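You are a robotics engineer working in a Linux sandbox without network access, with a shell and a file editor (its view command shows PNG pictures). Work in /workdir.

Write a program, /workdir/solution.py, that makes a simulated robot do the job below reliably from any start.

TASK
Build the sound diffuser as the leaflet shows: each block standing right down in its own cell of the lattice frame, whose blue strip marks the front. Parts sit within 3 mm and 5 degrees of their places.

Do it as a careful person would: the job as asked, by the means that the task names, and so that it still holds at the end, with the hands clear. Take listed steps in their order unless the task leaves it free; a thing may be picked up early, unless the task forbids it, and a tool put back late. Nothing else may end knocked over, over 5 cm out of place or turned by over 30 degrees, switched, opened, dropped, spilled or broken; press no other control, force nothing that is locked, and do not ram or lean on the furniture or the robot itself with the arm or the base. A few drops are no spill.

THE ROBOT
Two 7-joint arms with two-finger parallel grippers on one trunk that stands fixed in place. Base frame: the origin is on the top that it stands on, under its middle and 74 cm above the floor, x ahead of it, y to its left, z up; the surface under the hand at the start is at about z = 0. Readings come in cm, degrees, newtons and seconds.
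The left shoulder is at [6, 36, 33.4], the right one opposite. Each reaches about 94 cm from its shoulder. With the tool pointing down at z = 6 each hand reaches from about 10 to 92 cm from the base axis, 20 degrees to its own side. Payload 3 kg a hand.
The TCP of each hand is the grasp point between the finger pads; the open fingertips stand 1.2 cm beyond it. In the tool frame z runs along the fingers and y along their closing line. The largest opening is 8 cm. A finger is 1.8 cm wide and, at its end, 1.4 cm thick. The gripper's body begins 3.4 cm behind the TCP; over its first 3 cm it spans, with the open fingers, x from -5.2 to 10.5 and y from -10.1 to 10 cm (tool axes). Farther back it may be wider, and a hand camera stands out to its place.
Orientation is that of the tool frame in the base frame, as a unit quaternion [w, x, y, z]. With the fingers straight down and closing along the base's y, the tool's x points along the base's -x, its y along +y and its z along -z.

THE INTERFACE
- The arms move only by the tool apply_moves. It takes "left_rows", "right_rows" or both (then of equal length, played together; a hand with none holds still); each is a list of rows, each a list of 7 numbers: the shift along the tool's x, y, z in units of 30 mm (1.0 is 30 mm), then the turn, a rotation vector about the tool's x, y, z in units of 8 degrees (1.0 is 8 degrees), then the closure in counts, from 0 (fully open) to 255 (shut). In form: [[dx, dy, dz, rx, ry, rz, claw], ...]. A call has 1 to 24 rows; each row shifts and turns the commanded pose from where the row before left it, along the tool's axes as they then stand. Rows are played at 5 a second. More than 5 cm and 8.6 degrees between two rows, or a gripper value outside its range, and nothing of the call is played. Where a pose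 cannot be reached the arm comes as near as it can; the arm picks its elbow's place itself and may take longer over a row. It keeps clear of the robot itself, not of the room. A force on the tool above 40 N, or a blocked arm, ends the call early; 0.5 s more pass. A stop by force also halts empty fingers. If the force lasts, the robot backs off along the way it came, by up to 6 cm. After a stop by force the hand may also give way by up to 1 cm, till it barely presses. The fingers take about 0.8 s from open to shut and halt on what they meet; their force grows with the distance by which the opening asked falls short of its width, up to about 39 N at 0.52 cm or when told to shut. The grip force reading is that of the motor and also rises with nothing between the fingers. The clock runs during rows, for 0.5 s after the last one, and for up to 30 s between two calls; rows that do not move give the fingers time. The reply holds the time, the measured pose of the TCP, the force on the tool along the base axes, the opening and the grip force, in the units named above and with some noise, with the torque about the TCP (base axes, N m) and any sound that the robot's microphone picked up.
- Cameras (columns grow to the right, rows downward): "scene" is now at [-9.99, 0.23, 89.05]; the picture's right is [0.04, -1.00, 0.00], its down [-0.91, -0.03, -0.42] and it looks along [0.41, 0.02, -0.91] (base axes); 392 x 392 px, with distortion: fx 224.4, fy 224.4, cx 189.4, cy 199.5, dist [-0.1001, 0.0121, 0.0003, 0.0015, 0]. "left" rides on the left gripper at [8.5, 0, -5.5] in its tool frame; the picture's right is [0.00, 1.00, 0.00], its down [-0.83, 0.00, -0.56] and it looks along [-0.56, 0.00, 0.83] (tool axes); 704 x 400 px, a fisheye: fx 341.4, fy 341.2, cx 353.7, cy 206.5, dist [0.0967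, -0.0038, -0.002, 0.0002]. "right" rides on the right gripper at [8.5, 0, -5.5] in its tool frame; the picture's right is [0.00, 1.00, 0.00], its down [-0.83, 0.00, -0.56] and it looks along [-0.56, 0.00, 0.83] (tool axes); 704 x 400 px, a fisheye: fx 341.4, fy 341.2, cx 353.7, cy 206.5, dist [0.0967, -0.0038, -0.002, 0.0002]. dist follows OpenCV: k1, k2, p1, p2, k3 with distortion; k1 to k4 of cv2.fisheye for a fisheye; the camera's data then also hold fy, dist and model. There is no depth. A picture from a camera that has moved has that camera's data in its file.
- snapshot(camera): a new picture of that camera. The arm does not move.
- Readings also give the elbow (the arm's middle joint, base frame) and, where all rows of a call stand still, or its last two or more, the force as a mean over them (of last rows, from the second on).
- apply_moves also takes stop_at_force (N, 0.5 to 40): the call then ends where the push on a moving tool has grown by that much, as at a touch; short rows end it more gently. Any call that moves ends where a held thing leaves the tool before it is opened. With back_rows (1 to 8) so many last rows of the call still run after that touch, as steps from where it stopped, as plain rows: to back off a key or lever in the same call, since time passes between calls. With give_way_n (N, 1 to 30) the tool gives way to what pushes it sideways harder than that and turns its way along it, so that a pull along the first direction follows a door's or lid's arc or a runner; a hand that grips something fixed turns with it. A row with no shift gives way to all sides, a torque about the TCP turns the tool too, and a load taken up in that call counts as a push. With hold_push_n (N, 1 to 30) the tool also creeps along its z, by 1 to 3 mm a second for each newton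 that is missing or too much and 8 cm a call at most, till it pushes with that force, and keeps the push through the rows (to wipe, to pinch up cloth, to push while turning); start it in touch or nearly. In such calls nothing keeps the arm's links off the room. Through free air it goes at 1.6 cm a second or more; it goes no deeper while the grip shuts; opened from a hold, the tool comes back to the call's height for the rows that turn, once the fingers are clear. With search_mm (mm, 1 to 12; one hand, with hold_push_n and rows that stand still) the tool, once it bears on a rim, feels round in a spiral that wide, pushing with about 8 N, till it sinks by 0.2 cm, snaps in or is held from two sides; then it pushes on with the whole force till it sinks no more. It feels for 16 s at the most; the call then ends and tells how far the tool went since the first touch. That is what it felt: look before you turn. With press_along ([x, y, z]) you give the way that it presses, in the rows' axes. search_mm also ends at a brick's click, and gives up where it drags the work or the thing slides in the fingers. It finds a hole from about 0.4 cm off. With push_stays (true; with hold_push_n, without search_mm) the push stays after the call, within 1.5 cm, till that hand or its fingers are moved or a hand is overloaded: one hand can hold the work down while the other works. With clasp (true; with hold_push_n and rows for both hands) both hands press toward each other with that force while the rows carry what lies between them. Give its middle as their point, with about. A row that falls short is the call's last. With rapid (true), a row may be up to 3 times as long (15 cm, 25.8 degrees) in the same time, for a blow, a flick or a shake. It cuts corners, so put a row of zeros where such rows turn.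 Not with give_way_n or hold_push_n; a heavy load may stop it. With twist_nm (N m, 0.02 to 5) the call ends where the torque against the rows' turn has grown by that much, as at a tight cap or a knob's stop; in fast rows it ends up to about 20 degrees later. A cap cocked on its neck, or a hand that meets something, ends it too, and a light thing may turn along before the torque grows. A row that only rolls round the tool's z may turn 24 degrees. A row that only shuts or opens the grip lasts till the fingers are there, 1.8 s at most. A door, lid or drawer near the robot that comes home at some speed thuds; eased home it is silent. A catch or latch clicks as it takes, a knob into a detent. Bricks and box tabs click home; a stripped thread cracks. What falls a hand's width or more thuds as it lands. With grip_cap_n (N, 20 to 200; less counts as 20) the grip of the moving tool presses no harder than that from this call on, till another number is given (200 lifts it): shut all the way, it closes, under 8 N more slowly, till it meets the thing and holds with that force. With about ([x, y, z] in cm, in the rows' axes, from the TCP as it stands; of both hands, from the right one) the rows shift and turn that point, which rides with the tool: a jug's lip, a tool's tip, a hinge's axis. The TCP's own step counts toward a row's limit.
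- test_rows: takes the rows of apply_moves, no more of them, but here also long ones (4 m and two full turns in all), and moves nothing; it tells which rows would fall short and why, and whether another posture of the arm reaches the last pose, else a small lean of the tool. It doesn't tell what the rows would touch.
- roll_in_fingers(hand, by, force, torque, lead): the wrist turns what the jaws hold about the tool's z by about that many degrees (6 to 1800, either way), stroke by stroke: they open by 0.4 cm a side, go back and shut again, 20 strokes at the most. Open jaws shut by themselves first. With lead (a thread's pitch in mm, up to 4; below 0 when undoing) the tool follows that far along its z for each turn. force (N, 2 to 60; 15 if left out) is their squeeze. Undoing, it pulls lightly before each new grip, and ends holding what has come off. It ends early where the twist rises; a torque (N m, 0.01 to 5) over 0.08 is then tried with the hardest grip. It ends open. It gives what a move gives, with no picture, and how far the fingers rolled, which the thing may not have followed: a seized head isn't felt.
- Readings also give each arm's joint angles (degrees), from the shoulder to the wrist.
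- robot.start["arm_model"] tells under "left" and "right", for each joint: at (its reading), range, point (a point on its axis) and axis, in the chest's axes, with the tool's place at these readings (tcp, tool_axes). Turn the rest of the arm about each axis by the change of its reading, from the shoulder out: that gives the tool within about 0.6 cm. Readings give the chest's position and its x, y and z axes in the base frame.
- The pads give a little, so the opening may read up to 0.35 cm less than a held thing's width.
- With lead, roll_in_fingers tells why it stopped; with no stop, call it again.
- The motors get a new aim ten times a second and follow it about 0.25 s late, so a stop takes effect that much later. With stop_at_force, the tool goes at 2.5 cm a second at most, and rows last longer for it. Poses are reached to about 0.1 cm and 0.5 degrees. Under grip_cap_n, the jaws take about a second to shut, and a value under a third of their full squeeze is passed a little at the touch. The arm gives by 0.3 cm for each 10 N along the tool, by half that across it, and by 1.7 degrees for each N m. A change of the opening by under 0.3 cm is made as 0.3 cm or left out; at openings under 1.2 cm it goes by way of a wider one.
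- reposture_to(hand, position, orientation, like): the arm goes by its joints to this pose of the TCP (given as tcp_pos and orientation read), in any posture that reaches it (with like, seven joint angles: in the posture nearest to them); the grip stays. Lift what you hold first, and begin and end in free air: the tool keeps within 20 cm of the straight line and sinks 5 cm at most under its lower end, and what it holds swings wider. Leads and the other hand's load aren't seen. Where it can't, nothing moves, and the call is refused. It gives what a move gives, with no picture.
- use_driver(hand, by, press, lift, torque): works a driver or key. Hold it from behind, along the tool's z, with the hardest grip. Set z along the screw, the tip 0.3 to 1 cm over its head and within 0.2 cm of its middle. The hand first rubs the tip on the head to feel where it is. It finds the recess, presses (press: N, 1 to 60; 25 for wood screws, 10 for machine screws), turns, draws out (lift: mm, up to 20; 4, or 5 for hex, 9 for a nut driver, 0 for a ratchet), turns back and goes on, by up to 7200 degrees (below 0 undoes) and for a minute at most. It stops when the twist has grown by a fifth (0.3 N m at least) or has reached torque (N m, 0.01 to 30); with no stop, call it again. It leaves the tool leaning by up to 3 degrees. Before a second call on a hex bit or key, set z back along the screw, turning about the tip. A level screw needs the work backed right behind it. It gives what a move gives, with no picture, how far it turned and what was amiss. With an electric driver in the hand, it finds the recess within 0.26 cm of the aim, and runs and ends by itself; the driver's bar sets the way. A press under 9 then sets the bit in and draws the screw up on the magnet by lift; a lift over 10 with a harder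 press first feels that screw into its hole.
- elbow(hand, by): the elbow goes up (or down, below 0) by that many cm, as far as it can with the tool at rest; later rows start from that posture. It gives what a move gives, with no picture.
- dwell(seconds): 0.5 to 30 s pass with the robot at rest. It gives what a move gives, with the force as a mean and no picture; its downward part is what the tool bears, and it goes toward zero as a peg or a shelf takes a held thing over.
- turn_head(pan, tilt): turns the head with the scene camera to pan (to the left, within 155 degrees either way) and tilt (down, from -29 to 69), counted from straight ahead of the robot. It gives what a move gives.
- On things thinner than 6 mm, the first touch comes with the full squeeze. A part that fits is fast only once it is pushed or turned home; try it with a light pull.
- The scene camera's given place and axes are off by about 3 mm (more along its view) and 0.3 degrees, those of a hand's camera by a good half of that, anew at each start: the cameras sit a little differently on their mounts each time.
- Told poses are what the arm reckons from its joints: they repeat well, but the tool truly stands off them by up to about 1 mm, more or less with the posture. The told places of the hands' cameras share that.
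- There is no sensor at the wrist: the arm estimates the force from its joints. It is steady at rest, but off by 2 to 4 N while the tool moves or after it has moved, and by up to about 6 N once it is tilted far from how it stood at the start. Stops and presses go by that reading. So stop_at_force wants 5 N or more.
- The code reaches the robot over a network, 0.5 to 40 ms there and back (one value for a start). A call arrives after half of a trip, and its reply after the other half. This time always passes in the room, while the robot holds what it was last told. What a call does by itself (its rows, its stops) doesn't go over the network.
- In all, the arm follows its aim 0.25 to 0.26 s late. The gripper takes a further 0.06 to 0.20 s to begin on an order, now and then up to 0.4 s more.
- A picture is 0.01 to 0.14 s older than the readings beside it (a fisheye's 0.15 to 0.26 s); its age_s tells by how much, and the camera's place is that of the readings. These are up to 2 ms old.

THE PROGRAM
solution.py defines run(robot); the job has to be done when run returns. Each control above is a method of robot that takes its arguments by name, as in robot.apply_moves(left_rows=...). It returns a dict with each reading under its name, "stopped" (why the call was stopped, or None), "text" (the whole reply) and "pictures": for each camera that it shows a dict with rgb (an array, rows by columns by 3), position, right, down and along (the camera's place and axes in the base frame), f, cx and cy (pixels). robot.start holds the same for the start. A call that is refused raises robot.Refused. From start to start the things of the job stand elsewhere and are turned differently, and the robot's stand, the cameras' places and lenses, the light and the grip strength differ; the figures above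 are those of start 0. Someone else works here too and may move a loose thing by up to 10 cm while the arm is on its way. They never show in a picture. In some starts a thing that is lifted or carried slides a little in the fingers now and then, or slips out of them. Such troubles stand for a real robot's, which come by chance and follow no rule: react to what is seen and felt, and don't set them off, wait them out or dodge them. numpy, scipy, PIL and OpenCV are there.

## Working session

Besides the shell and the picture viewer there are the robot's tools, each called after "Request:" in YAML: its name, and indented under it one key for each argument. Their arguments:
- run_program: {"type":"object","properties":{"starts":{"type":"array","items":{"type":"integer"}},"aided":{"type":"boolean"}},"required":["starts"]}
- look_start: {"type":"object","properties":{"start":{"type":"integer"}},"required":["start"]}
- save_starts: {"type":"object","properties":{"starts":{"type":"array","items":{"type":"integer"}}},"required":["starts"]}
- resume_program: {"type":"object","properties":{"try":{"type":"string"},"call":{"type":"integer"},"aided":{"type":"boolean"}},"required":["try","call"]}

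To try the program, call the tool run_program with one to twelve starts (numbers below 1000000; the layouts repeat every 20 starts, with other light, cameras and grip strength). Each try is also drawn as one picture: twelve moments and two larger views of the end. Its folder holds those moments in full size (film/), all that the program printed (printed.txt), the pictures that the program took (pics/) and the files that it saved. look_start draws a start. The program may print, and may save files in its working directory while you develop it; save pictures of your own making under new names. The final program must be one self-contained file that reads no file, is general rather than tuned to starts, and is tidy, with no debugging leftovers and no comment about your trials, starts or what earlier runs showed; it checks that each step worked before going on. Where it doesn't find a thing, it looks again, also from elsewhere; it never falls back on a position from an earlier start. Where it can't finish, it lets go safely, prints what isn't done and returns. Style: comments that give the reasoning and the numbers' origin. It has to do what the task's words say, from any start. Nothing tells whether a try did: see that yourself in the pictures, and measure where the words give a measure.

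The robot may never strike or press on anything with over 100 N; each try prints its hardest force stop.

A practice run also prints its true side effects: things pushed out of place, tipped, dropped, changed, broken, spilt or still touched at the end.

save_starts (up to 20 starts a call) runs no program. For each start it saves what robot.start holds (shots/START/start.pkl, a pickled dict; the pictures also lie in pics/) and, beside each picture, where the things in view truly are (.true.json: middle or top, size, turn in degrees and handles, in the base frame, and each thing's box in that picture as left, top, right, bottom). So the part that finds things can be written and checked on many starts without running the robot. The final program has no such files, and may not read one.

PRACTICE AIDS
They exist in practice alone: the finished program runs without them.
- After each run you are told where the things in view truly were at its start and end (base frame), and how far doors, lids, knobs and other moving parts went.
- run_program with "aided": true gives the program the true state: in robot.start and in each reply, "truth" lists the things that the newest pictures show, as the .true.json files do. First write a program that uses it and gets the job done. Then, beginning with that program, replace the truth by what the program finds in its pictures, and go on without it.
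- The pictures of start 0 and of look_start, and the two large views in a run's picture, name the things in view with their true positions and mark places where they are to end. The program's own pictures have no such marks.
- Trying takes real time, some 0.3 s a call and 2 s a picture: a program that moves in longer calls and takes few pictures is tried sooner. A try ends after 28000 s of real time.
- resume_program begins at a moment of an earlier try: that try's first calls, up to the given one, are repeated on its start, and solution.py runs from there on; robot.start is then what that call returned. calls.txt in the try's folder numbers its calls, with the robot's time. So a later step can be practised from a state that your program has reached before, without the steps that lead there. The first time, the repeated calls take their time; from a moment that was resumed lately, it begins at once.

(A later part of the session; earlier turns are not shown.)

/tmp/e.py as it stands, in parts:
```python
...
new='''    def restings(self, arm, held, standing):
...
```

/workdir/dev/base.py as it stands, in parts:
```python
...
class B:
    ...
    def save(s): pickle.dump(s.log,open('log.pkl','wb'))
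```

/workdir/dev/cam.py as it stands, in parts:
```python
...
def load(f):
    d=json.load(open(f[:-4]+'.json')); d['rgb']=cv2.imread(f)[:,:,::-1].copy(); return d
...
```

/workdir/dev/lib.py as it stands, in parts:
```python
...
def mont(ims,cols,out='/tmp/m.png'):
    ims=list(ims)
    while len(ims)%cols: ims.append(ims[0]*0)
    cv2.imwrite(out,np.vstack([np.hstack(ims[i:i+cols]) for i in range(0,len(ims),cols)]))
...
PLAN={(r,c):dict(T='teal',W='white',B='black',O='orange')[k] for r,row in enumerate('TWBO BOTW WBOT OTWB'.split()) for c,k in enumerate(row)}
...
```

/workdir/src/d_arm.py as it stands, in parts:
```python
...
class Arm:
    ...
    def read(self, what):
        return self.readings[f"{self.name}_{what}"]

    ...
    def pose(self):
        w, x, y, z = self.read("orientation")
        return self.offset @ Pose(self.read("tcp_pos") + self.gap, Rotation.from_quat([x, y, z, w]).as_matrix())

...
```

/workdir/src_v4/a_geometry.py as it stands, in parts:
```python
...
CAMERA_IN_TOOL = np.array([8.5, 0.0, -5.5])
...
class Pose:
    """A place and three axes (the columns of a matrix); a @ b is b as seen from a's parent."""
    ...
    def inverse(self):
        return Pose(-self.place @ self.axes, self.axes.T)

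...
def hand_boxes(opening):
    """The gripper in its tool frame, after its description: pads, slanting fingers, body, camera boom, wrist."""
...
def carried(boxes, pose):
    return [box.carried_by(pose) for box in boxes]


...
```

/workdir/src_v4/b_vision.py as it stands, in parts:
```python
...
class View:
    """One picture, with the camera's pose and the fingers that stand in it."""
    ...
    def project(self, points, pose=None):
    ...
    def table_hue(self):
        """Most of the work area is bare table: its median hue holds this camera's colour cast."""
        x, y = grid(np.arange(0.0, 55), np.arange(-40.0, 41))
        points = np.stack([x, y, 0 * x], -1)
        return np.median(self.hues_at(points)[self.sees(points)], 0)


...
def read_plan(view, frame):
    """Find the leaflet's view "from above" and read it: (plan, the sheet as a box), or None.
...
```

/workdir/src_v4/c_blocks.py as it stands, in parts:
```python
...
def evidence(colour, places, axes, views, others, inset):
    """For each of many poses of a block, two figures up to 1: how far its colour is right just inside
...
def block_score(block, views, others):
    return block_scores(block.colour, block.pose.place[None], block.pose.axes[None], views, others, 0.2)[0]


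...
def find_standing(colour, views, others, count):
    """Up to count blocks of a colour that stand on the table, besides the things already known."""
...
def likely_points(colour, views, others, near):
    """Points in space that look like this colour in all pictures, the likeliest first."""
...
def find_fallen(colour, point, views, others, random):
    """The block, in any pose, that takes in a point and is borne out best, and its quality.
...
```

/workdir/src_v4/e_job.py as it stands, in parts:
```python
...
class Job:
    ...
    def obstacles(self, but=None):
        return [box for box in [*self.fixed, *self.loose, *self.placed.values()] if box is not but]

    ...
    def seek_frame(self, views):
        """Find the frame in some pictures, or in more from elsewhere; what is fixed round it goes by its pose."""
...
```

```bash
cd /workdir; python3 - <<'E'
import json,glob,os,numpy as np
from PIL import Image,ImageDraw
fs=sorted(glob.glob('runs/033_start113/pics/*_*.png'))
fs=[f for f in fs if 'scene' not in f]
for i,f in enumerate(fs):
    j=json.load(open(f[:-4]+'.json'))
    print(i,os.path.basename(f)[:-4],np.round(j['position'],0).astype(int).tolist(),end=' | ')
    if i%3==2: print()
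def sheet(fs,name,cols=4,w=440):
    h=w*400//704
    im=Image.new('RGB',(cols*w,((len(fs)+cols-1)//cols)*h))
    for i,f in enumerate(fs):
        t=Image.open(f).convert('RGB').resize((w,h)); ImageDraw.Draw(t).text((3,3),os.path.basename(f),fill=(0,255,0)); im.paste(t,(i%cols*w,i//cols*h))
    im.save(name)
sheet(fs[15:39],'/tmp/s1.png'); sheet(fs[39:63],'/tmp/s2.png')
E
```

```text
0 000_left [42, 30, 38] | 1 000_right [54, -16, 35] | 2 015_left [30, 8, 43] | 
3 021_left [30, 26, 43] | 4 029_left [38, -10, 33] | 5 037_left [46, 2, 22] | 
6 043_left [35, 14, 22] | 7 049_left [24, 2, 22] | 8 054_left [29, -7, 22] | 
9 062_right [30, -8, 43] | 10 068_right [30, -26, 43] | 11 075_right [46, 2, 22] | 
12 081_right [35, -10, 22] | 13 087_right [24, 2, 22] | 14 092_right [29, 11, 22] | 
15 103_right [19, 4, 22] | 16 108_right [19, 4, 13] | 17 123_right [30, -8, 43] | 
18 128_right [30, -26, 43] | 19 134_left [30, 8, 43] | 20 139_left [30, 26, 43] | 
21 148_left [28, -9, 31] | 22 154_left [38, 1, 31] | 23 159_left [28, 10, 32] | 
24 169_left [19, -6, 28] | 25 175_left [29, 4, 28] | 26 180_left [19, 14, 28] | 
27 190_left [27, 5, 21] | 28 195_left [27, 5, 11] | 29 206_left [49, 47, 10] | 
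30 213_left [49, 47, 12] | 31 224_left [48, 49, 16] | 32 228_left [48, 49, 7] | 
33 243_left [30, 8, 43] | 34 248_left [30, 26, 43] | 35 254_right [30, -8, 43] | 
36 259_right [30, -26, 43] | 37 269_left [57, 40, 34] | 38 274_left [47, 50, 34] | 
39 279_left [37, 40, 34] | 40 289_left [60, 10, 28] | 41 294_left [60, 24, 28] | 
42 300_left [46, 24, 28] | 43 313_right [41, -23, 28] | 44 319_right [31, -33, 28] | 
45 324_right [41, -43, 28] | 46 336_right [34, -30, 23] | 47 340_right [34, -30, 20] | 
48 354_right [6, 6, 19] | 49 360_right [6, 6, 20] | 50 371_right [45, -29, 20] | 
51 375_right [44, -30, 16] | 52 387_right [32, 28, 15] | 53 393_right [32, 28, 16] | 
54 403_right [41, -44, 22] | 55 407_right [41, -44, 14] | 56 412_right [30, -8, 43] | 
57 417_right [30, -26, 43] | 58 423_left [30, 8, 43] | 59 428_left [30, 26, 43] | 
60 438_right [41, -25, 28] | 61 443_right [31, -36, 28] | 62 449_right [41, -45, 28] | 
63 460_right [35, -42, 22] | 64 464_right [35, -42, 15] | 65 473_right [30, -8, 43] | 
66 479_right [30, -26, 43] | 67 484_left [30, 8, 43] | 68 489_left [30, 26, 43] | 
69 497_left [37, -33, 28] | 70 502_left [47, -23, 28] | 71 507_left [37, -13, 28] | 
72 519_right [48, -24, 28] | 73 524_right [38, -34, 28] | 74 530_right [48, -44, 28] | 
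75 543_left [27, -45, 28] | 76 548_left [37, -35, 28] | 77 553_left [27, -25, 28] | 
78 565_right [25, -8, 22] | 79 569_right [25, -8, 13] | 80 579_right [42, -4, 15] | 
81 595_right [42, -4, 15] | 82 605_right [23, 16, 20] | 83 609_right [22, 16, 11] | 
84 620_right [33, 0, 13] | 85 629_right [30, -8, 43] | 86 634_right [30, -26, 43] | 
87 639_left [30, 8, 43] | 88 644_left [30, 26, 43] | 89 651_left [40, 2, 31] | 
90 656_left [40, 16, 31] | 91 662_left [25, 16, 31] | 92 671_left [29, -11, 21] | 
93 675_left [29, -12, 13] | 94 686_left [28, 9, 15] | 95 700_left [28, 9, 15] | 
96 704_left [30, 8, 43] | 97 709_left [30, 26, 43] | 98 714_right [30, -8, 43] | 
99 719_right [30, -26, 43] | 100 722_right [30, -8, 43] | 101 728_right [30, -26, 43] | 
102 733_left [30, 8, 43] | 103 738_left [29, 26, 43] | 104 741_left [30, 8, 43] | 
105 746_left [30, 26, 43] | 106 751_right [30, -8, 43] | 107 756_right [30, -26, 43] | 
108 759_right [30, -8, 43] | 109 764_right [30, -26, 43] | 110 770_left [30, 8, 43] | 
111 775_left [30, 26, 43] | 112 778_left [30, 8, 43] | 113 783_left [30, 26, 43] | 
114 788_right [30, -8, 43] | 115 793_right [30, -26, 43] | 116 796_right [30, -8, 43] | 
117 801_right [30, -26, 43] | 118 806_left [30, 8, 43] | 119 811_left [30, 26, 43] | 
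120 815_left [30, 8, 43] | 121 820_left [30, 26, 43] | 122 825_right [30, -8, 43] | 
123 830_right [30, -26, 43] | 124 833_right [30, -8, 43] | 125 838_right [30, -26, 43] | 
126 843_left [30, 8, 43] | 127 848_left [30, 26, 43] | 128 851_left [30, 8, 43] | 
129 856_left [30, 26, 43] | 130 862_right [30, -8, 43] | 131 867_right [30, -26, 43] | 
132 870_right [30, -8, 43] | 133 875_right [30, -26, 43] | 134 880_left [30, 8, 43] | 
135 885_left [30, 26, 43] | 
```

View /tmp/s1.png

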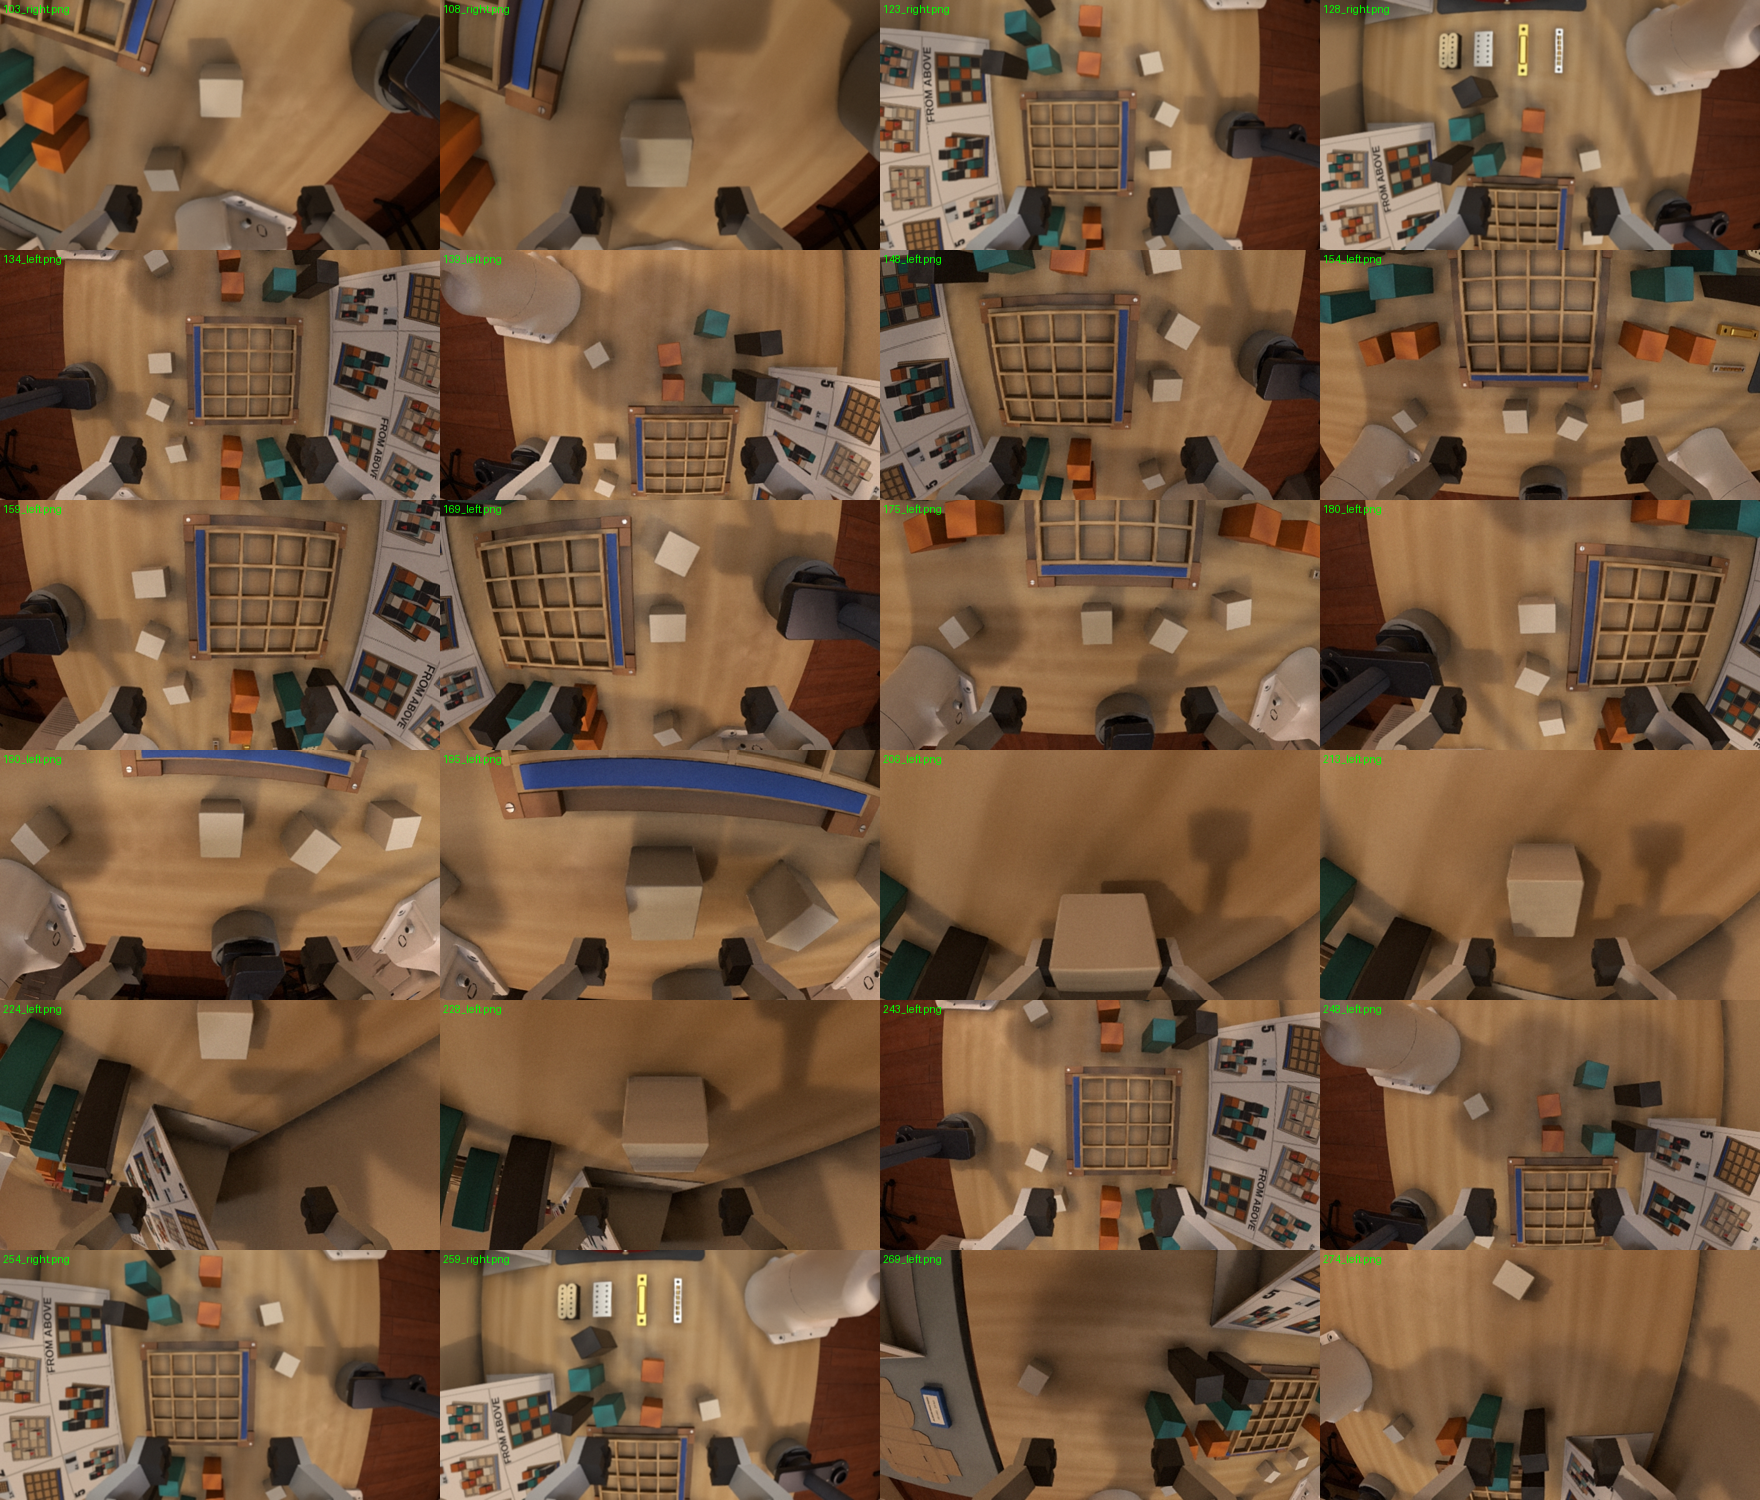

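View /tmp/s2.png

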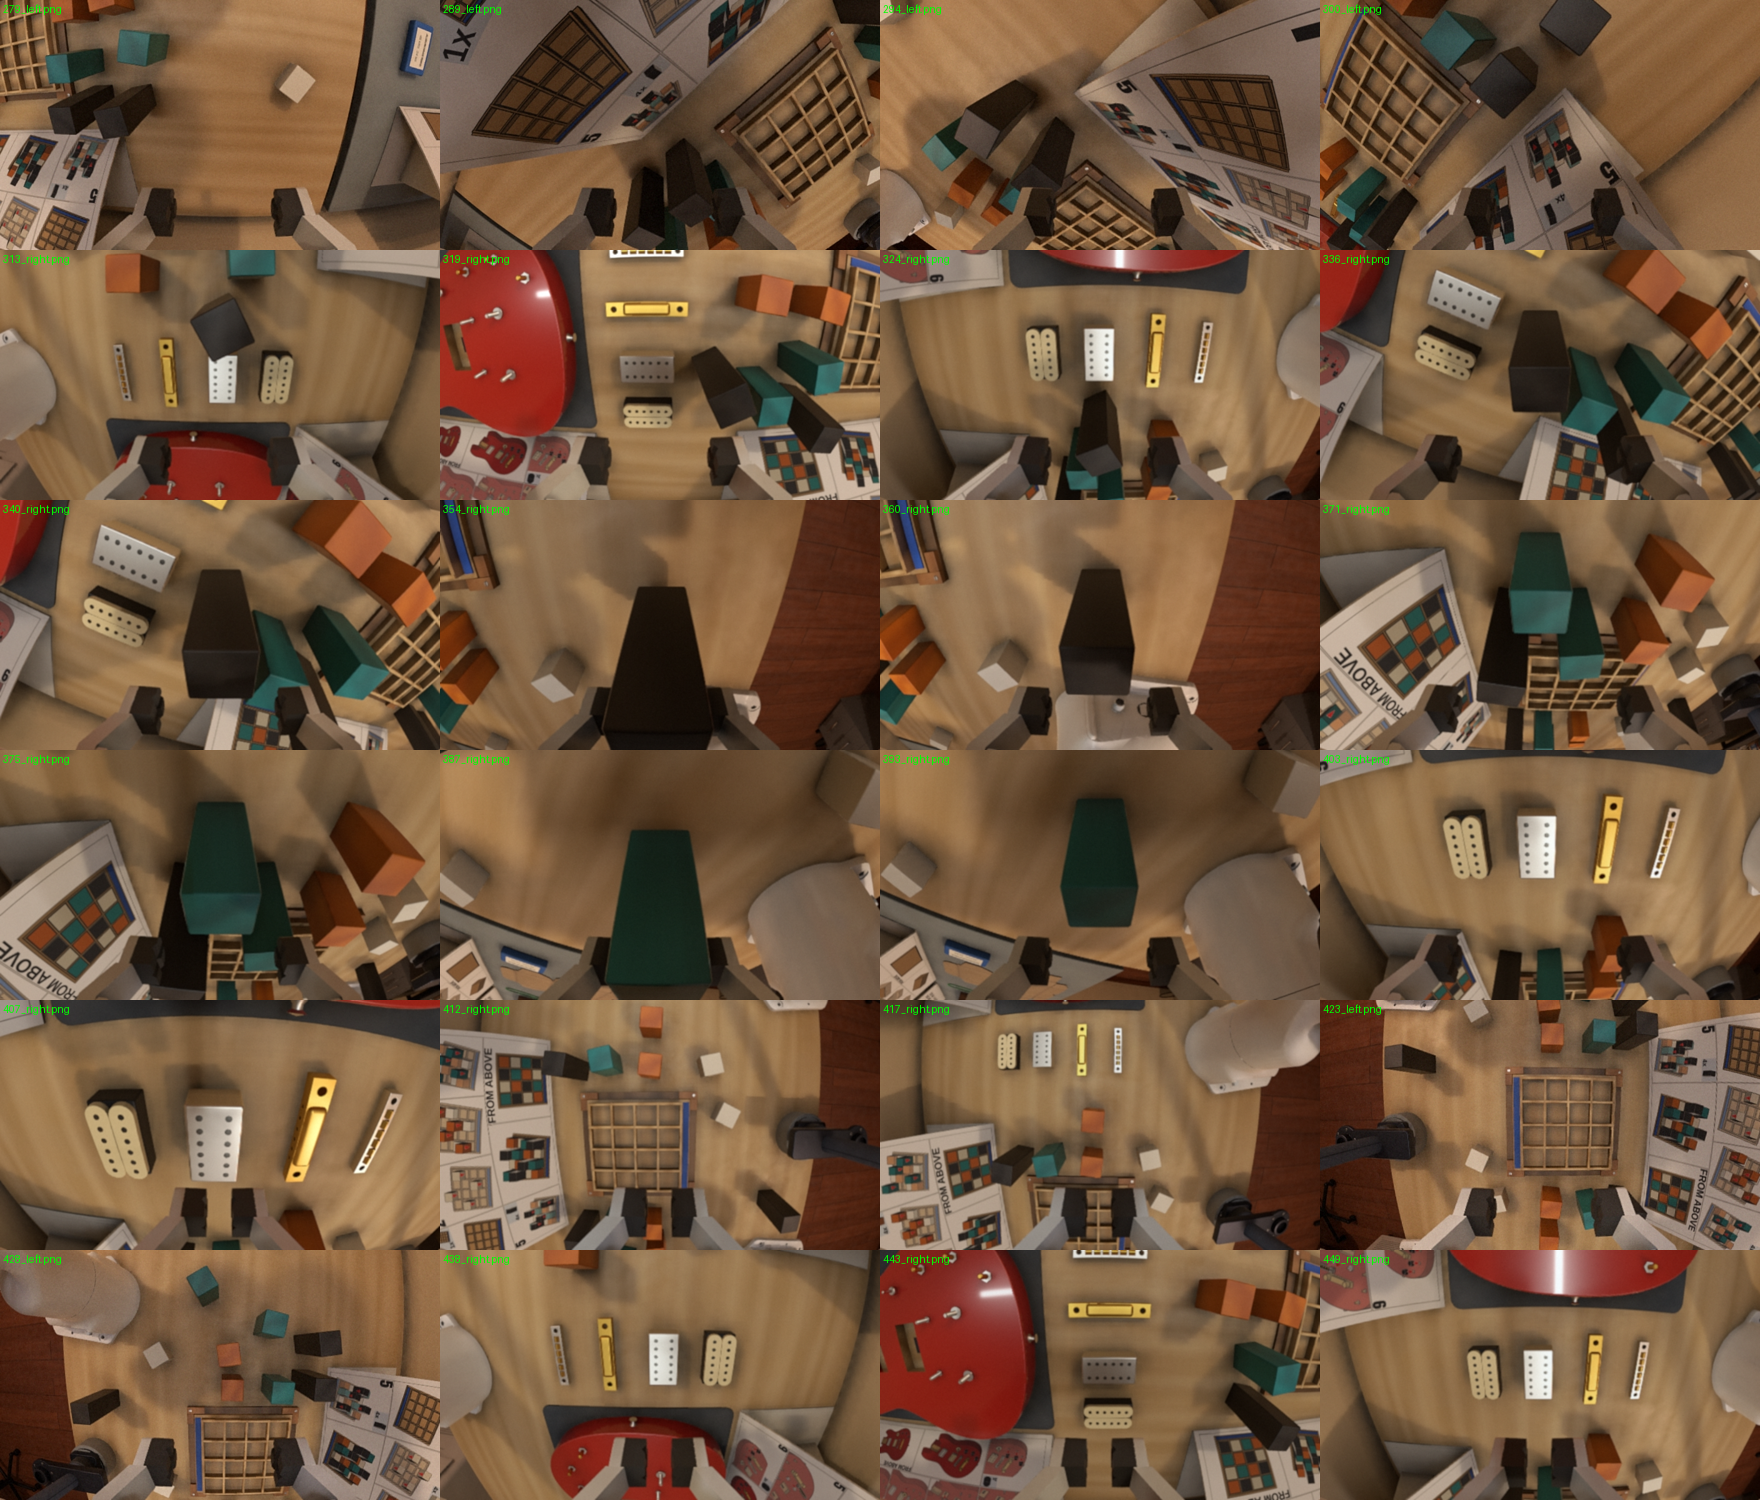

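```bash
cd /workdir; cat dev/lib.py; cat dev/build.py; grep -n "SURROUNDINGS" -B6 -A10 src/a_geometry.py src/b_vision.py | head -80; grep -n "^LENGTH\|^SIDE\|^FLOOR\|^RIM" src/*.py; ls dev
```

```text
import pickle,json,time,glob
import numpy as np
for f in sorted(glob.glob('/workdir/src/*.py')): exec(compile(open(f).read(),f,'exec'))
np.set_printoptions(linewidth=200,suppress=True,precision=2)
def tool(s,h):
    w,x,y,z=s[h+'_orientation']; return Pose(s[h+'_tcp_pos'],Rotation.from_quat([x,y,z,w]).as_matrix())
def oldview(l):
    if l[1]=='scene': return View(l[2]['pictures']['scene'])
    return View(l[2]['pictures'][l[1]],[b.carried_by(tool(l[3],l[1])) for b in hand_boxes(l[3][l[1]+'_grip_width'])[:4]])
OLD=[f'/workdir/runs/004_start{s}/log.pkl' for s in range(20,30)]+[f'/workdir/runs/005_start{s}/log.pkl' for s in [30,31,33,36,38,39]]
def note(*a): pass
def keep(*a,**k): pass
def cook(x):
    if isinstance(x,list): return [cook(y) for y in x]
    if isinstance(x,tuple) and len(x)==3 and isinstance(x[0],str):
        if x[0]=='Block': return Block(x[1],cook(x[2]))
        if x[0]=='Box': return Box(cook(x[1]),x[2])
        if x[0]=='Pose': return Pose(x[1],x[2])
    return x
class Run:
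    def __init__(s,name):
        s.name=name; s.start,s.calls=pickle.load(open(f'/workdir/runs/{name}/calls.pkl','rb'))
        s.snaps=[i+1 for i,c in enumerate(s.calls) if c[0]=='snapshot']
    def rgb(s,i): return cv2.imdecode(list(s.calls[i-1][2]['pictures'].values())[0]['rgb'],1)
    def kept(s,i,tag):
        k=s.calls[i-1][2].get('keep',{}).get(tag); return k and {a:cook(b) for a,b in k.items()}
    def tagged(s,tag): return [i for i in s.snaps if tag in s.calls[i-1][2].get('keep',{})]
    def truth(s,i): return s.calls[i-1][2].get('truth')
    def view(s,i):
        p=dict(list(s.calls[i-1][2]['pictures'].values())[0]); p['rgb']=s.rgb(i); v=View(p); k=s.kept(i,'view')
        if k: v.pose,v.fingers,v.table,v.tool=k['pose'],k['fingers'],k['table'],k['tool']
        return v
def draw(im,v,box,col=(0,255,0),sc=1):
    c=box.corners()
    for a in range(8):
        for b in (1,2,4):
            if not a&b:
                p=(v.project(c[a]+(c[a|b]-c[a])*np.linspace(0,1,12)[:,None])+0.5)*sc-0.5
                cv2.polylines(im,[(p*16).astype(np.int32)],False,col,1,cv2.LINE_AA,4)
def mont(ims,cols,out='/tmp/m.png'):
    ims=list(ims)
    while len(ims)%cols: ims.append(ims[0]*0)
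    cv2.imwrite(out,np.vstack([np.hstack(ims[i:i+cols]) for i in range(0,len(ims),cols)]))
class _Rb: start=pickle.load(open('/workdir/shots/0/start.pkl','rb'))
PLAN={(r,c):dict(T='teal',W='white',B='black',O='orange')[k] for r,row in enumerate('TWBO BOTW WBOT OTWB'.split()) for c,k in enumerate(row)}
def job_at(R,i):
    """rebuild a Job from the newest sight picture at or before call i"""
    n=max(t for t in R.tagged('sight') if t<=i); k=R.kept(n,'sight'); j=Job(_Rb); j.plan=PLAN
    j.fixed=[b for b in k['others'] if not isinstance(b,Block)]; j.frame=[b for b in j.fixed if abs(b.half[0]-JIG_HALF)<1e-6][0].pose.at_height(0)
    for b in [b for b in k['others'] if isinstance(b,Block)]+[k['block']]:
        c=[c for c in PLAN if np.linalg.norm(j.seated(c).pose.place-b.pose.place)<0.3]
        if c: j.placed[c[0]]=b
        else: j.loose.append(b)
    return j,k['block']
def refix(j):
    """bring the fixed boxes of a rebuilt job up to date"""
    sheet=[b for b in j.fixed if abs(b.half[0]-8.5)<1e-6]; f=j.frame; j.fixed=Job(_Rb).fixed
    g=globals(); old=g['find_frame']; g['find_frame']=lambda v:f; j.seek_frame([0]); g['find_frame']=old; j.fixed+=sheet
def true_block(t):
    c=t['name'].split()[0]; return c,t
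import glob,sys
src="\n".join(open(f).read() for f in sorted(glob.glob('/workdir/src/*.py')))
if len(sys.argv)>1 and sys.argv[1]=='final':
    src="".join(l for l in src.splitlines(True) if not l.rstrip().endswith('#DEV'))
else:
    src+=open('/workdir/dev/wrap.py').read()
    if len(sys.argv)>2: src=src.replace('DROP = 0.0','DROP = '+sys.argv[1]).replace('SALT = 0','SALT = '+sys.argv[2])
compile(src,'solution.py','exec'); open('/workdir/solution.py','w').write(src); print(len(src.splitlines()),'lines')
src/a_geometry.py-26-SHEET = (43.0, 30.5)              # the leaflet's width and height
src/a_geometry.py-27-SHEET_LEAN = 30.0                 # it leans back this far from the vertical
src/a_geometry.py-28-PLAN_PITCH = 2.3                  # the squares of its view "from above"
src/a_geometry.py-29-PLAN_OFF_MIDDLE = 13.0            # that view's middle lies this far right of the sheet's
src/a_geometry.py-30-
src/a_geometry.py-31-# What the hand keeps off, as opposite corners of boxes, measured from the frame's middle.
src/a_geometry.py:32:SURROUNDINGS = (((34, -100, 0), (60, 100, 100)),      # the wall behind the bench, with its foam
src/a_geometry.py-33-                ((-10, -45, 0), (18, -32, 1.2)),      # on the right, another kit's small parts,
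src/a_geometry.py-34-                ((-13, -100, 0), (19, -45, 7)),       # its body
src/a_geometry.py-35-                ((19, -100, 0), (34, -45, 28)))       # and its leaflet
src/a_geometry.py-36-
src/a_geometry.py-37-# The robot, from its description.
src/a_geometry.py-38-SHOULDER = (6.0, 36.0, 33.4)
src/a_geometry.py-39-FULL_OPENING, SHUT = 8.0, 255     # in cm, and in the gripper's counts
src/a_geometry.py-40-MOST_ROWS = 24                    # of one call
src/a_geometry.py-41-FINGERTIP = 1.2                   # the tips stand this far beyond the TCP
src/a_geometry.py-42-CAMERA_IN_TOOL = np.array([8.5, 0.0, -5.5])
src/a_geometry.py:20:SIDE, ROUNDING = 3.8, 0.1         # a block's width, and the radius of its edges
src/a_geometry.py:21:LENGTH = {"white": 4.5, "orange": 7.0, "teal": 9.5, "black": 12.0}
src/a_geometry.py:23:FLOOR, RIM = 1.5, 3.0             # heights of the cells' floor and of the walls' tops
base.py
build.py
buildx.py
cam.py
chk.py
exp1.py
exp2.py
exp3.py
exp4.py
exp5.py
f1.py
h1.py
h2.py
h3.py
h4.py
kin.py
layouts.py
lg.sh
lib.py
mont.py
plan.py
res.py
show.py
sim.py
sub.py
t1.py
t2.py
t3.py
t4.py
t5.py
t6.py
t7.py
t8.py
t9.py
u1.py
u2.py
wrap.py
```

```bash
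cd /workdir; cat src/d_arm.py; sed -n '/^class View/,/^class Edges/p' src/b_vision.py
```

```text
# ---------------------------------------------------------------- the arms

class Trouble(Exception):
    """A step went wrong in a way that another look and another try may mend."""


class Arm:
    """One arm, with its gripper and its camera. Its poses are corrected by its calibration."""

    def __init__(self, robot, name):
        self.robot, self.name, self.side = robot, name, 1 if name == "left" else -1
        self.shoulder = np.array(SHOULDER) * [1, self.side, 1]
        self.readings, self.claw = robot.start, 0
        self.mount, self.offset, self.gap, self.table = Pose(), Pose(), np.zeros(3), None

    def read(self, what):
        return self.readings[f"{self.name}_{what}"]

    @property
    def pose(self):
        w, x, y, z = self.read("orientation")
        return self.offset @ Pose(self.read("tcp_pos") + self.gap, Rotation.from_quat([x, y, z, w]).as_matrix())

    @property
    def opening(self):
        return self.read("grip_width")

    @property
    def holds_block(self):
        """The pads give a little, so a held block reads up to 0.35 under its width."""
        return self.claw == SHUT and SIDE - 0.45 < self.opening < SIDE + 0.15

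    def bearing(self, pose):
        x, y, _ = pose.place - self.shoulder
        return np.degrees(np.arctan2(y, x))

    def wrist(self, pose):
        """About how far the last joint stands from the middle of its range (-209 to 119) there."""
        return wrapped(pose.heading - self.bearing(pose) + 45 * self.side)

    def between(self, start, goal, stride=3.5, swing=8.0):
        """Poses on the straight way to a goal, turning the way round that the wrist allows.

        The steps keep under a row's limits of 5 cm and 8.6 degrees.
        """
        turn = self.wrist(goal) - self.wrist(start) + wrapped(self.bearing(goal) - self.bearing(start))
        if abs(wrapped(turn)) < 20:       # the wrist's place is known no better than that
            turn = wrapped(turn)
        rest = rotation_vector(start.axes.T @ turned(z=-turn) @ goal.axes)
        shift = goal.place - start.place
        count = 1 + int(max(np.linalg.norm(shift) / stride, (abs(turn) + np.linalg.norm(rest)) / swing))
        return [Pose(start.place + part * shift, turned(z=part * turn) @ start.axes @ turned(*part * rest))
                for part in np.arange(1, count + 1) / count]

    def rows(self, poses):
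        steps = [last.inverse() @ pose for last, pose in zip([self.pose, *poses], poses)]
        return {f"{self.name}_rows": [[*map(float, step.place / 3), *map(float, rotation_vector(step.axes) / 8),
                                       self.claw] for step in steps]}

    def reaches(self, route):
        """Ask whether the arm can follow a route, in rows as like the real ones as one call allows."""
        for coarse in (1, 1.5, 2, 3, 5, 8):
            poses = [pose for start, goal in zip([self.pose, *route], route)
                     for pose in self.between(start, goal, 3.5 * coarse, 8.0 * coarse)]
            if len(poses) <= MOST_ROWS:
                break
        reply = self.robot.test_rows(**self.rows(poses[:MOST_ROWS]))
        note("test", reply["text"][:200]) #DEV
        return "fall short" not in reply["text"]

    def move(self, goal, feel=None, stride=3.5):
        """Go straight to a pose; with feel, only till a touch of that force. Tells if it got through."""
        for _ in range(len(self.between(self.pose, goal, stride)) // MOST_ROWS + 2):
            poses = self.between(self.pose, goal, stride)
            self.readings = self.robot.apply_moves(**self.rows(poses[:MOST_ROWS]),
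                                                   **({"stop_at_force": feel} if feel else {}))
            note("move", self.name, goal.place, round(goal.heading), "err", (self.pose.place - goal.place) * 10, rotation_vector(self.pose.axes @ goal.axes.T), self.read("ft_force"), self.opening, self.readings["stopped"]) #DEV
            if self.claw == SHUT and self.opening < SIDE - 1:
                raise Trouble("the block slipped out of the fingers")
            if self.readings["stopped"] or len(poses) <= MOST_ROWS:
                return not self.readings["stopped"]
        raise Trouble("the arm fell short")

    def follow(self, route, feel=None):
        """Go through some poses, on a way where nothing should be met."""
        for goal in route:
            if goal is not route[-1] and goal.distance(self.pose) < 0.4:
                continue
            if not self.move(goal, feel):
                raise Trouble(self.readings["stopped"])
            if goal.distance(self.pose) > 2:
                raise Trouble("the arm fell short")

    def reposture(self, goal, like):
        """Go by the joints to a pose, in the posture nearest to some joint angles."""
        if np.abs(np.subtract(self.read("joint angles"), like)).max() < 8:
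            return
        # Such a move may sink 5 cm under its lower end and has to pass over the leaflets. It also
        # swings wide, so it begins well away from the wall.
        for way in (UP * (33 - self.pose.place[2]), [min(0, 39 - self.pose.place[0]), 0, 0]):
            if max(way[2], -way[0]) > 1:
                self.move(self.pose.shifted(way))
        x, y, z, w = map(float, Rotation.from_matrix(goal.axes).as_quat())
        self.readings = self.robot.reposture_to(hand=self.name, position=goal.place.tolist(),
                                                orientation=[w, x, y, z], like=like)
        note("repose", self.name, self.read("joint angles"), self.readings["stopped"]) #DEV
        if self.readings["stopped"]:
            raise Trouble(self.readings["stopped"])

    def draw_back(self):
        """Away from the wall, and only then up.

        The fingers may begin behind a leaflet, and the gripper under the wall's foam. With the TCP at
        28.5 the tips are over a leaflet's top edge (26.8), and the gripper is still under the foam (40).
        """
        for height in (28.5, 29.5, 30.5):         # higher only if something catches
            self.move(self.pose.at_height(max(self.pose.place[2], height)), feel=8)
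            if self.move(self.pose.shifted([min(0, 46 - self.pose.place[0]), 0, 0]), feel=10):
                break
        self.follow([self.pose.at_height(36)])

    def park(self):
        """Out to the side, with the shoulder's narrow face toward the work."""
        self.reposture(tool_pose([39, 64 * self.side, 39], 0), [41, -59, -59, 129, -47, 91, 0])

    def get_ready(self):
        """Elbow up, and the camera looking down on the middle of the table."""
        self.reposture(camera_pose([30, 8 * self.side, 43], -90 * self.side, 25), [60, -11, 0, 127, -12, 86, -27])

    def forearm_end(self, pose):
        """The forearm's wide end: 21 cm behind the TCP and 8.8 cm off the tool's axis, on the shoulder's side."""
        x, y = unit(pose.inverse().apply(self.shoulder)[:2])
        return Box(pose @ Pose([8.8 * x, 8.8 * y, -21], [[x, -y, 0], [y, x, 0], UP]), [5, 12, 5])

    def strain(self, pose):
        """From 0 for an easy pose to 1 and more for one that is hardly to be reached."""
        # The arm can hold the forearm's end 20 to 72 cm from the shoulder.
        wrist = self.forearm_end(pose).pose.place - self.shoulder
        stretch, outward = np.linalg.norm(wrist), unit((pose.place - self.shoulder) * [1, 1, 0])
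        # With the elbow up, the arm's two links (33 and 39 cm) set how far the forearm slants outward.
        # The fingers can slant only 33 degrees more than that.
        forearm = 78 + np.degrees(np.arcsin(wrist[2] / stretch)
                                  - np.arccos(min(1, (39 ** 2 + stretch ** 2 - 33 ** 2) / (2 * 39 * stretch))))
        fingers = np.degrees(np.arcsin(pose.axes[:, 2] @ outward))
        twist = abs(self.wrist(pose))     # its range is 164 either way
        # The wrist's housing meets the other arm's shoulder when their middles are 17 cm apart.
        apart = np.linalg.norm(pose.apply([0, 0, -24]) - self.shoulder * [1, -1, 1])
        return (max(0, (24 - stretch) / 4, (stretch - 64) / 8) + max(0, fingers - forearm) / 20
                + (twist / 170) ** 4 + max(0, twist - 166) / 5 + max(0, (19.5 - apart) / 2) ** 2)

    def trim(self, goal, point):
        """Bring a point of the tool's frame over its place at the goal.

        The arm's aim moves in steps of 1 mm, so only shifts by whole steps land where they should.
        """
        for _ in range(3):
            self.rest()
            miss = (goal.apply(point) - self.pose.apply(point)) * [1, 1, 0]
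            note("trim", miss * 10) #DEV
            if np.abs(miss).max() < 0.058 or not self.move(self.pose.shifted(miss.round(1)), feel=8):
                break

    def rest(self):
        self.readings = self.robot.dwell(seconds=0.6)

    def feel_in(self):
        """Press down gently, and feel round in a small spiral till what is held sinks in."""
        self.readings = self.robot.apply_moves(**self.rows([self.pose] * 2), hold_push_n=8, search_mm=3,
                                               press_along=(-UP @ self.pose.axes).tolist())
        note("feel_in", str(self.readings["stopped"])[30:90], self.readings.get(f"the {self.name} tool went since the first touch"), self.read("ft_force")) #DEV

    def grip(self, opening):
        self.claw = round(SHUT * (1 - opening / FULL_OPENING))
        self.readings = self.robot.apply_moves(**{f"{self.name}_rows": [[0] * 6 + [self.claw]]})
        note("grip", opening, self.opening, self.read("gripper_force"), self.read("ft_force"), self.readings["stopped"]) #DEV

    def look(self):
        # A picture is up to 0.26 s older than the pose that comes with it, so the arm rests first.
        self.rest()
        view = View(self.robot.snapshot(camera=self.name)["pictures"][self.name])
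        # The camera's told place and the tool's differ by a millimetre; the camera's is calibrated.
        self.gap += view.told.place - (self.offset.inverse() @ self.pose).apply(CAMERA_IN_TOOL)
        view.pose = self.offset @ view.told @ self.mount
        view.fingers = carried(hand_boxes(self.opening)[:4], self.pose)
        if self.table is None:
            self.table = view.table_hue()
        view.table = self.table
        keep("view", pose=view.pose, fingers=view.fingers, table=view.table, tool=self.pose) #DEV
        return view


def camera_pose(place, heading, pitch=0.0):
    """The tool's pose that brings its camera to a place. At a pitch of 34 that looks straight down."""
    return tool_pose(place, heading, pitch) @ Pose(-CAMERA_IN_TOOL)
class View:
    """One picture, with the camera's pose and the fingers that stand in it."""

    def __init__(self, shot, fingers=()):
        self.told = Pose(shot["position"], Rotation.from_matrix(
            np.array([shot["right"], shot["down"], shot["along"]]).T).as_matrix())
        self.pose, self.fingers = self.told, list(fingers)
        self.focal, self.middle = np.array([shot["f"], shot["fy"]]), np.array([shot["cx"], shot["cy"]])
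        self.lens, self.fisheye = np.array(shot["dist"], float), shot["model"] == "fisheye"
        rgb = np.asarray(shot["rgb"], np.float32)
        self.size = np.array(rgb.shape[1::-1])
        # Blur spreads light, not grey values: only in linear light does an edge lie unbiased.
        self.light = (rgb / 255) ** 2.2
        # Hues are log(red/green) and log(blue/green), which shade hardly alters, and log(green).
        logs = np.log(cv2.GaussianBlur(rgb, (0, 0), 1.0 if self.fisheye else 0.6) + 4)
        self.hues = np.dstack([logs[..., 0] - logs[..., 1], logs[..., 2] - logs[..., 1], logs[..., 1]])
        self.table = None                 # the table's hue in this camera, once it is known

    def project(self, points, pose=None):
        pose = pose or self.pose
        x, y, z = np.moveaxis((points - pose.place) @ pose.axes, -1, 0)
        if self.fisheye:
            radius = np.hypot(x, y) + 1e-9
            angle = np.minimum(np.arctan2(radius, z), 1.5)
            scale = angle * np.polyval([*self.lens[::-1], 1], angle * angle) / radius
            x, y = x * scale, y * scale
        else:
            k1, k2, p1, p2, k3 = self.lens
            x, y = x / np.maximum(z, 0.1), y / np.maximum(z, 0.1)
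            r2 = x * x + y * y
            scale = np.polyval([k3, k2, k1, 1], r2)
            x, y = (x * scale + 2 * p1 * x * y + p2 * (r2 + 2 * x * x),
                    y * scale + 2 * p2 * x * y + p1 * (r2 + 2 * y * y))
        return np.stack([x, y], -1) * self.focal + self.middle

    def inside(self, pixels, border=4):
        return ((pixels > border) & (pixels < self.size - 1 - border)).all(-1)

    def sees(self, points, boxes=(), margin=0.15):
        """Which points lie in the picture with no finger and none of the boxes before them."""
        seen = self.inside(self.project(points))
        if not seen.any():
            return seen
        middle = points.reshape(-1, 3).mean(0)
        extent, sight = np.linalg.norm(points - middle, axis=-1).max(), middle - self.pose.place
        for box in [*self.fingers, *boxes]:
            to_box = box.pose.place - self.pose.place
            beside = to_box - sight * np.clip(to_box @ sight / (sight @ sight), 0, 1)
            if np.linalg.norm(beside) > extent + np.linalg.norm(box.half + margin):
                continue
            origin, rays = -to_box @ box.pose.axes, (points - self.pose.place) @ box.pose.axes + 1e-9
            near, far = (-box.half - margin - origin) / rays, (box.half + margin - origin) / rays
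            enter, leave = np.minimum(near, far).max(-1), np.maximum(near, far).min(-1)
            seen &= ~((enter < leave) & (enter < 1) & (leave > 0))
        return seen

    def hues_at(self, points):
        return pick(self.hues, self.project(points))

    def table_hue(self):
        """Most of the work area is bare table: its median hue holds this camera's colour cast."""
        x, y = grid(np.arange(0.0, 55), np.arange(-40.0, 41))
        points = np.stack([x, y, 0 * x], -1)
        return np.median(self.hues_at(points)[self.sees(points)], 0)


def likeness(colour, hues):
    """From 0 to 1, how far hues (less the table's) are those of a block of this colour."""
    red, blue, level = np.moveaxis(hues, -1, 0)
    if colour == "teal":          # red -0.4 to -0.9
        return soft(-red, 0.27, 0.08)
    if colour == "orange":        # red 0.26 to 0.65; the guitar's lacquer lies beyond
        return soft(red, 0.2, 0.05) * soft(-red, -0.85, 0.08) * soft(-blue, -0.05, 0.05)
    if colour == "black":         # level -0.5 to -1.8, without hue
        return soft(-level, 0.42, 0.1) * soft(-np.abs(red + 0.04), -0.24, 0.05)
    # White is bluer (blue less red 0.25 to 0.37) and brighter than the table, on its upper faces.
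    return soft(blue - red, 0.17, 0.05) * soft(level, -0.05, 0.15) * soft(red, -0.3, 0.05)


class Edges:
```

```bash
cd /workdir; cp -r src src_v5; cat > dev/r113.py <<'E'
exec(open('/workdir/dev/lib.py').read())
import os
from PIL import Image
def load(run,n,table={}):
    f=glob.glob(f'/workdir/runs/{run}/pics/{n:03d}_*.png')[0]; j=json.load(open(f[:-4]+'.json')); j['rgb']=np.array(Image.open(f).convert('RGB'))
    v=View(j); h=f[:-4].split('_')[-1]
    cam=Pose(CAMERA_IN_TOOL,np.array([[0,1,0],[-0.83,0,-0.56],[-0.56,0,0.83]]).T/np.array([1,1.00125,1.00125]))
    v.tool=v.told@cam.inverse(); v.fingers=carried(hand_boxes(8.0)[:4],v.tool)
    if (run,h) not in table: table[run,h]=v.table_hue()
    v.table=table[run,h]; return v
E
cat > /tmp/a.py <<'E'
exec(open('/workdir/dev/r113.py').read())
R='033_start113'
first=[load(R,n) for n in (15,21,62,68)]
j=Job(_Rb); j.plan=PLAN; j.seek_frame(first); print(j.frame.place,j.frame.heading)
j.fixed.append(read_plan(load(R,29),j.frame)[1])
for c in ("teal","orange","black","white"): j.loose+=find_standing(c,first,j.obstacles(),4)
print([(b.colour[0],b.pose.place.round(1).tolist()) for b in j.loose])
first_obs=j.obstacles()
gone=min((b for b in j.loose if b.colour=='white'),key=lambda b:np.linalg.norm(b.pose.place[:2]-[19,9])); j.loose.remove(gone); print('gone',gone.pose.place)
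over=[load(R,n) for n in (243,248,254,259)]
left=[load(R,n) for n in (269,274,279)]; right=[load(R,n) for n in (313,319,324)]
print([p.tolist() for p in itertools.islice(likely_points('white',over+left,j.obstacles(),np.array([47,45,5])),6)])
for seed in range(3):
  for name,pt,close in (('block',[43,51,3],left),('pickup',[41,-33,2],right),('cream',[46,-33,2],right)):
    b,q=find_fallen('white',np.array(pt,float),over+close,j.obstacles(),np.random.default_rng(seed))
    print(name,b.pose.place,round(b.lean),'q %.2f'%q,'now %.2f'%block_score(b,over,j.obstacles()),'first %.2f'%block_score(b,first,first_obs),'tone/edge',evidence('white',b.pose.place[None],b.pose.axes[None],first,first_obs,0.3))
v=left[2]; im=np.array(Image.open(f'runs/{R}/pics/279_left.png').convert('RGB'))[...,::-1].copy()
ims=[]
for n in (269,279):
    v=load(R,n); im=np.array(Image.open(f'runs/{R}/pics/{n}_left.png').convert('RGB'))[...,::-1].copy()
    for y in range(50,90,5):
        p=v.project(np.array([[x,y,0] for x in range(0,70)],float)); cv2.polylines(im,[p.astype(np.int32)],False,(0,255,0) if y%10==0 else (255,255,0),1); cv2.putText(im,str(y),tuple(p[40].astype(int).tolist()),0,0.4,(0,0,255))
    ims.append(im)
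mont(ims,2)
E
time python3 /tmp/a.py
python3 - <<'E'
from PIL import Image
import glob
fs=sorted(glob.glob('/workdir/runs/03[23]_start*/pics/000_scene.png'))[:14]
im=Image.new('RGB',(7*250,2*392))
for i,f in enumerate(fs): im.paste(Image.open(f).convert('RGB').crop((0,0,250,392)),(i%7*250,i//7*392))
im.save('/tmp/s3.png')
E
```

```text
[34.99  2.25  0.  ] -0.5319474884608496
[('t', [40.0, 18.4, 4.8]), ('t', [43.9, -20.4, 4.8]), ('t', [39.8, -14.2, 4.7]), ('t', [38.3, 29.6, 4.7]), ('o', [31.8, -21.6, 3.5]), ('o', [32.0, -13.5, 3.5]), ('o', [31.8, 18.2, 3.5]), ('o', [31.1, 24.5, 3.5]), ('b', [46.6, 26.7, 6.0]), ('b', [46.2, 19.5, 6.1]), ('b', [46.6, -13.5, 6.1]), ('b', [41.6, -26.5, 6.0]), ('w', [20.8, -13.9, 2.2]), ('w', [17.7, -4.6, 2.2]), ('w', [15.7, 11.3, 2.3]), ('w', [17.9, 24.1, 2.2])]
gone [15.65 11.34  2.27]
[[53.0, 13.0, 4.0], [55.0, 23.0, 17.0], [6.0, 27.0, 1.0], [53.0, 19.0, 1.0], [54.0, 17.0, 10.0], [41.0, -33.0, 6.0]]
block [43.26 50.81  1.94] 88 q 0.41 now 0.00 first 0.00 tone/edge (array([0.]), array([0.]))
pickup [ 41.51 -33.45   0.41] 87 q 0.28 now 0.49 first 0.55 tone/edge (array([0.88]), array([0.66]))
cream [ 43.06 -34.17   3.18] 45 q 0.09 now 0.36 first 0.35 tone/edge (array([0.73]), array([0.24]))
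block [43.26 50.81  1.93] 88 q 0.41 now 0.00 first 0.00 tone/edge (array([0.]), array([0.]))
pickup [ 41.66 -33.44   0.68] 82 q 0.27 now 0.52 first 0.62 tone/edge (array([0.88]), array([0.62]))
cream [ 48.74 -33.88   1.28] 90 q 0.15 now 0.51 first 0.50 tone/edge (array([0.79]), array([0.48]))
block [43.26 50.81  1.93] 88 q 0.40 now 0.00 first 0.00 tone/edge (array([0.]), array([0.]))
pickup [ 41.51 -33.38   0.58] 80 q 0.32 now 0.57 first 0.65 tone/edge (array([0.88]), array([0.63]))
cream [ 42.03 -34.21   1.92] 85 q 0.12 now 0.41 first 0.39 tone/edge (array([0.88]), array([0.37]))
real	1m31.176s
user	1m45.398s
sys	0m10.720s
```

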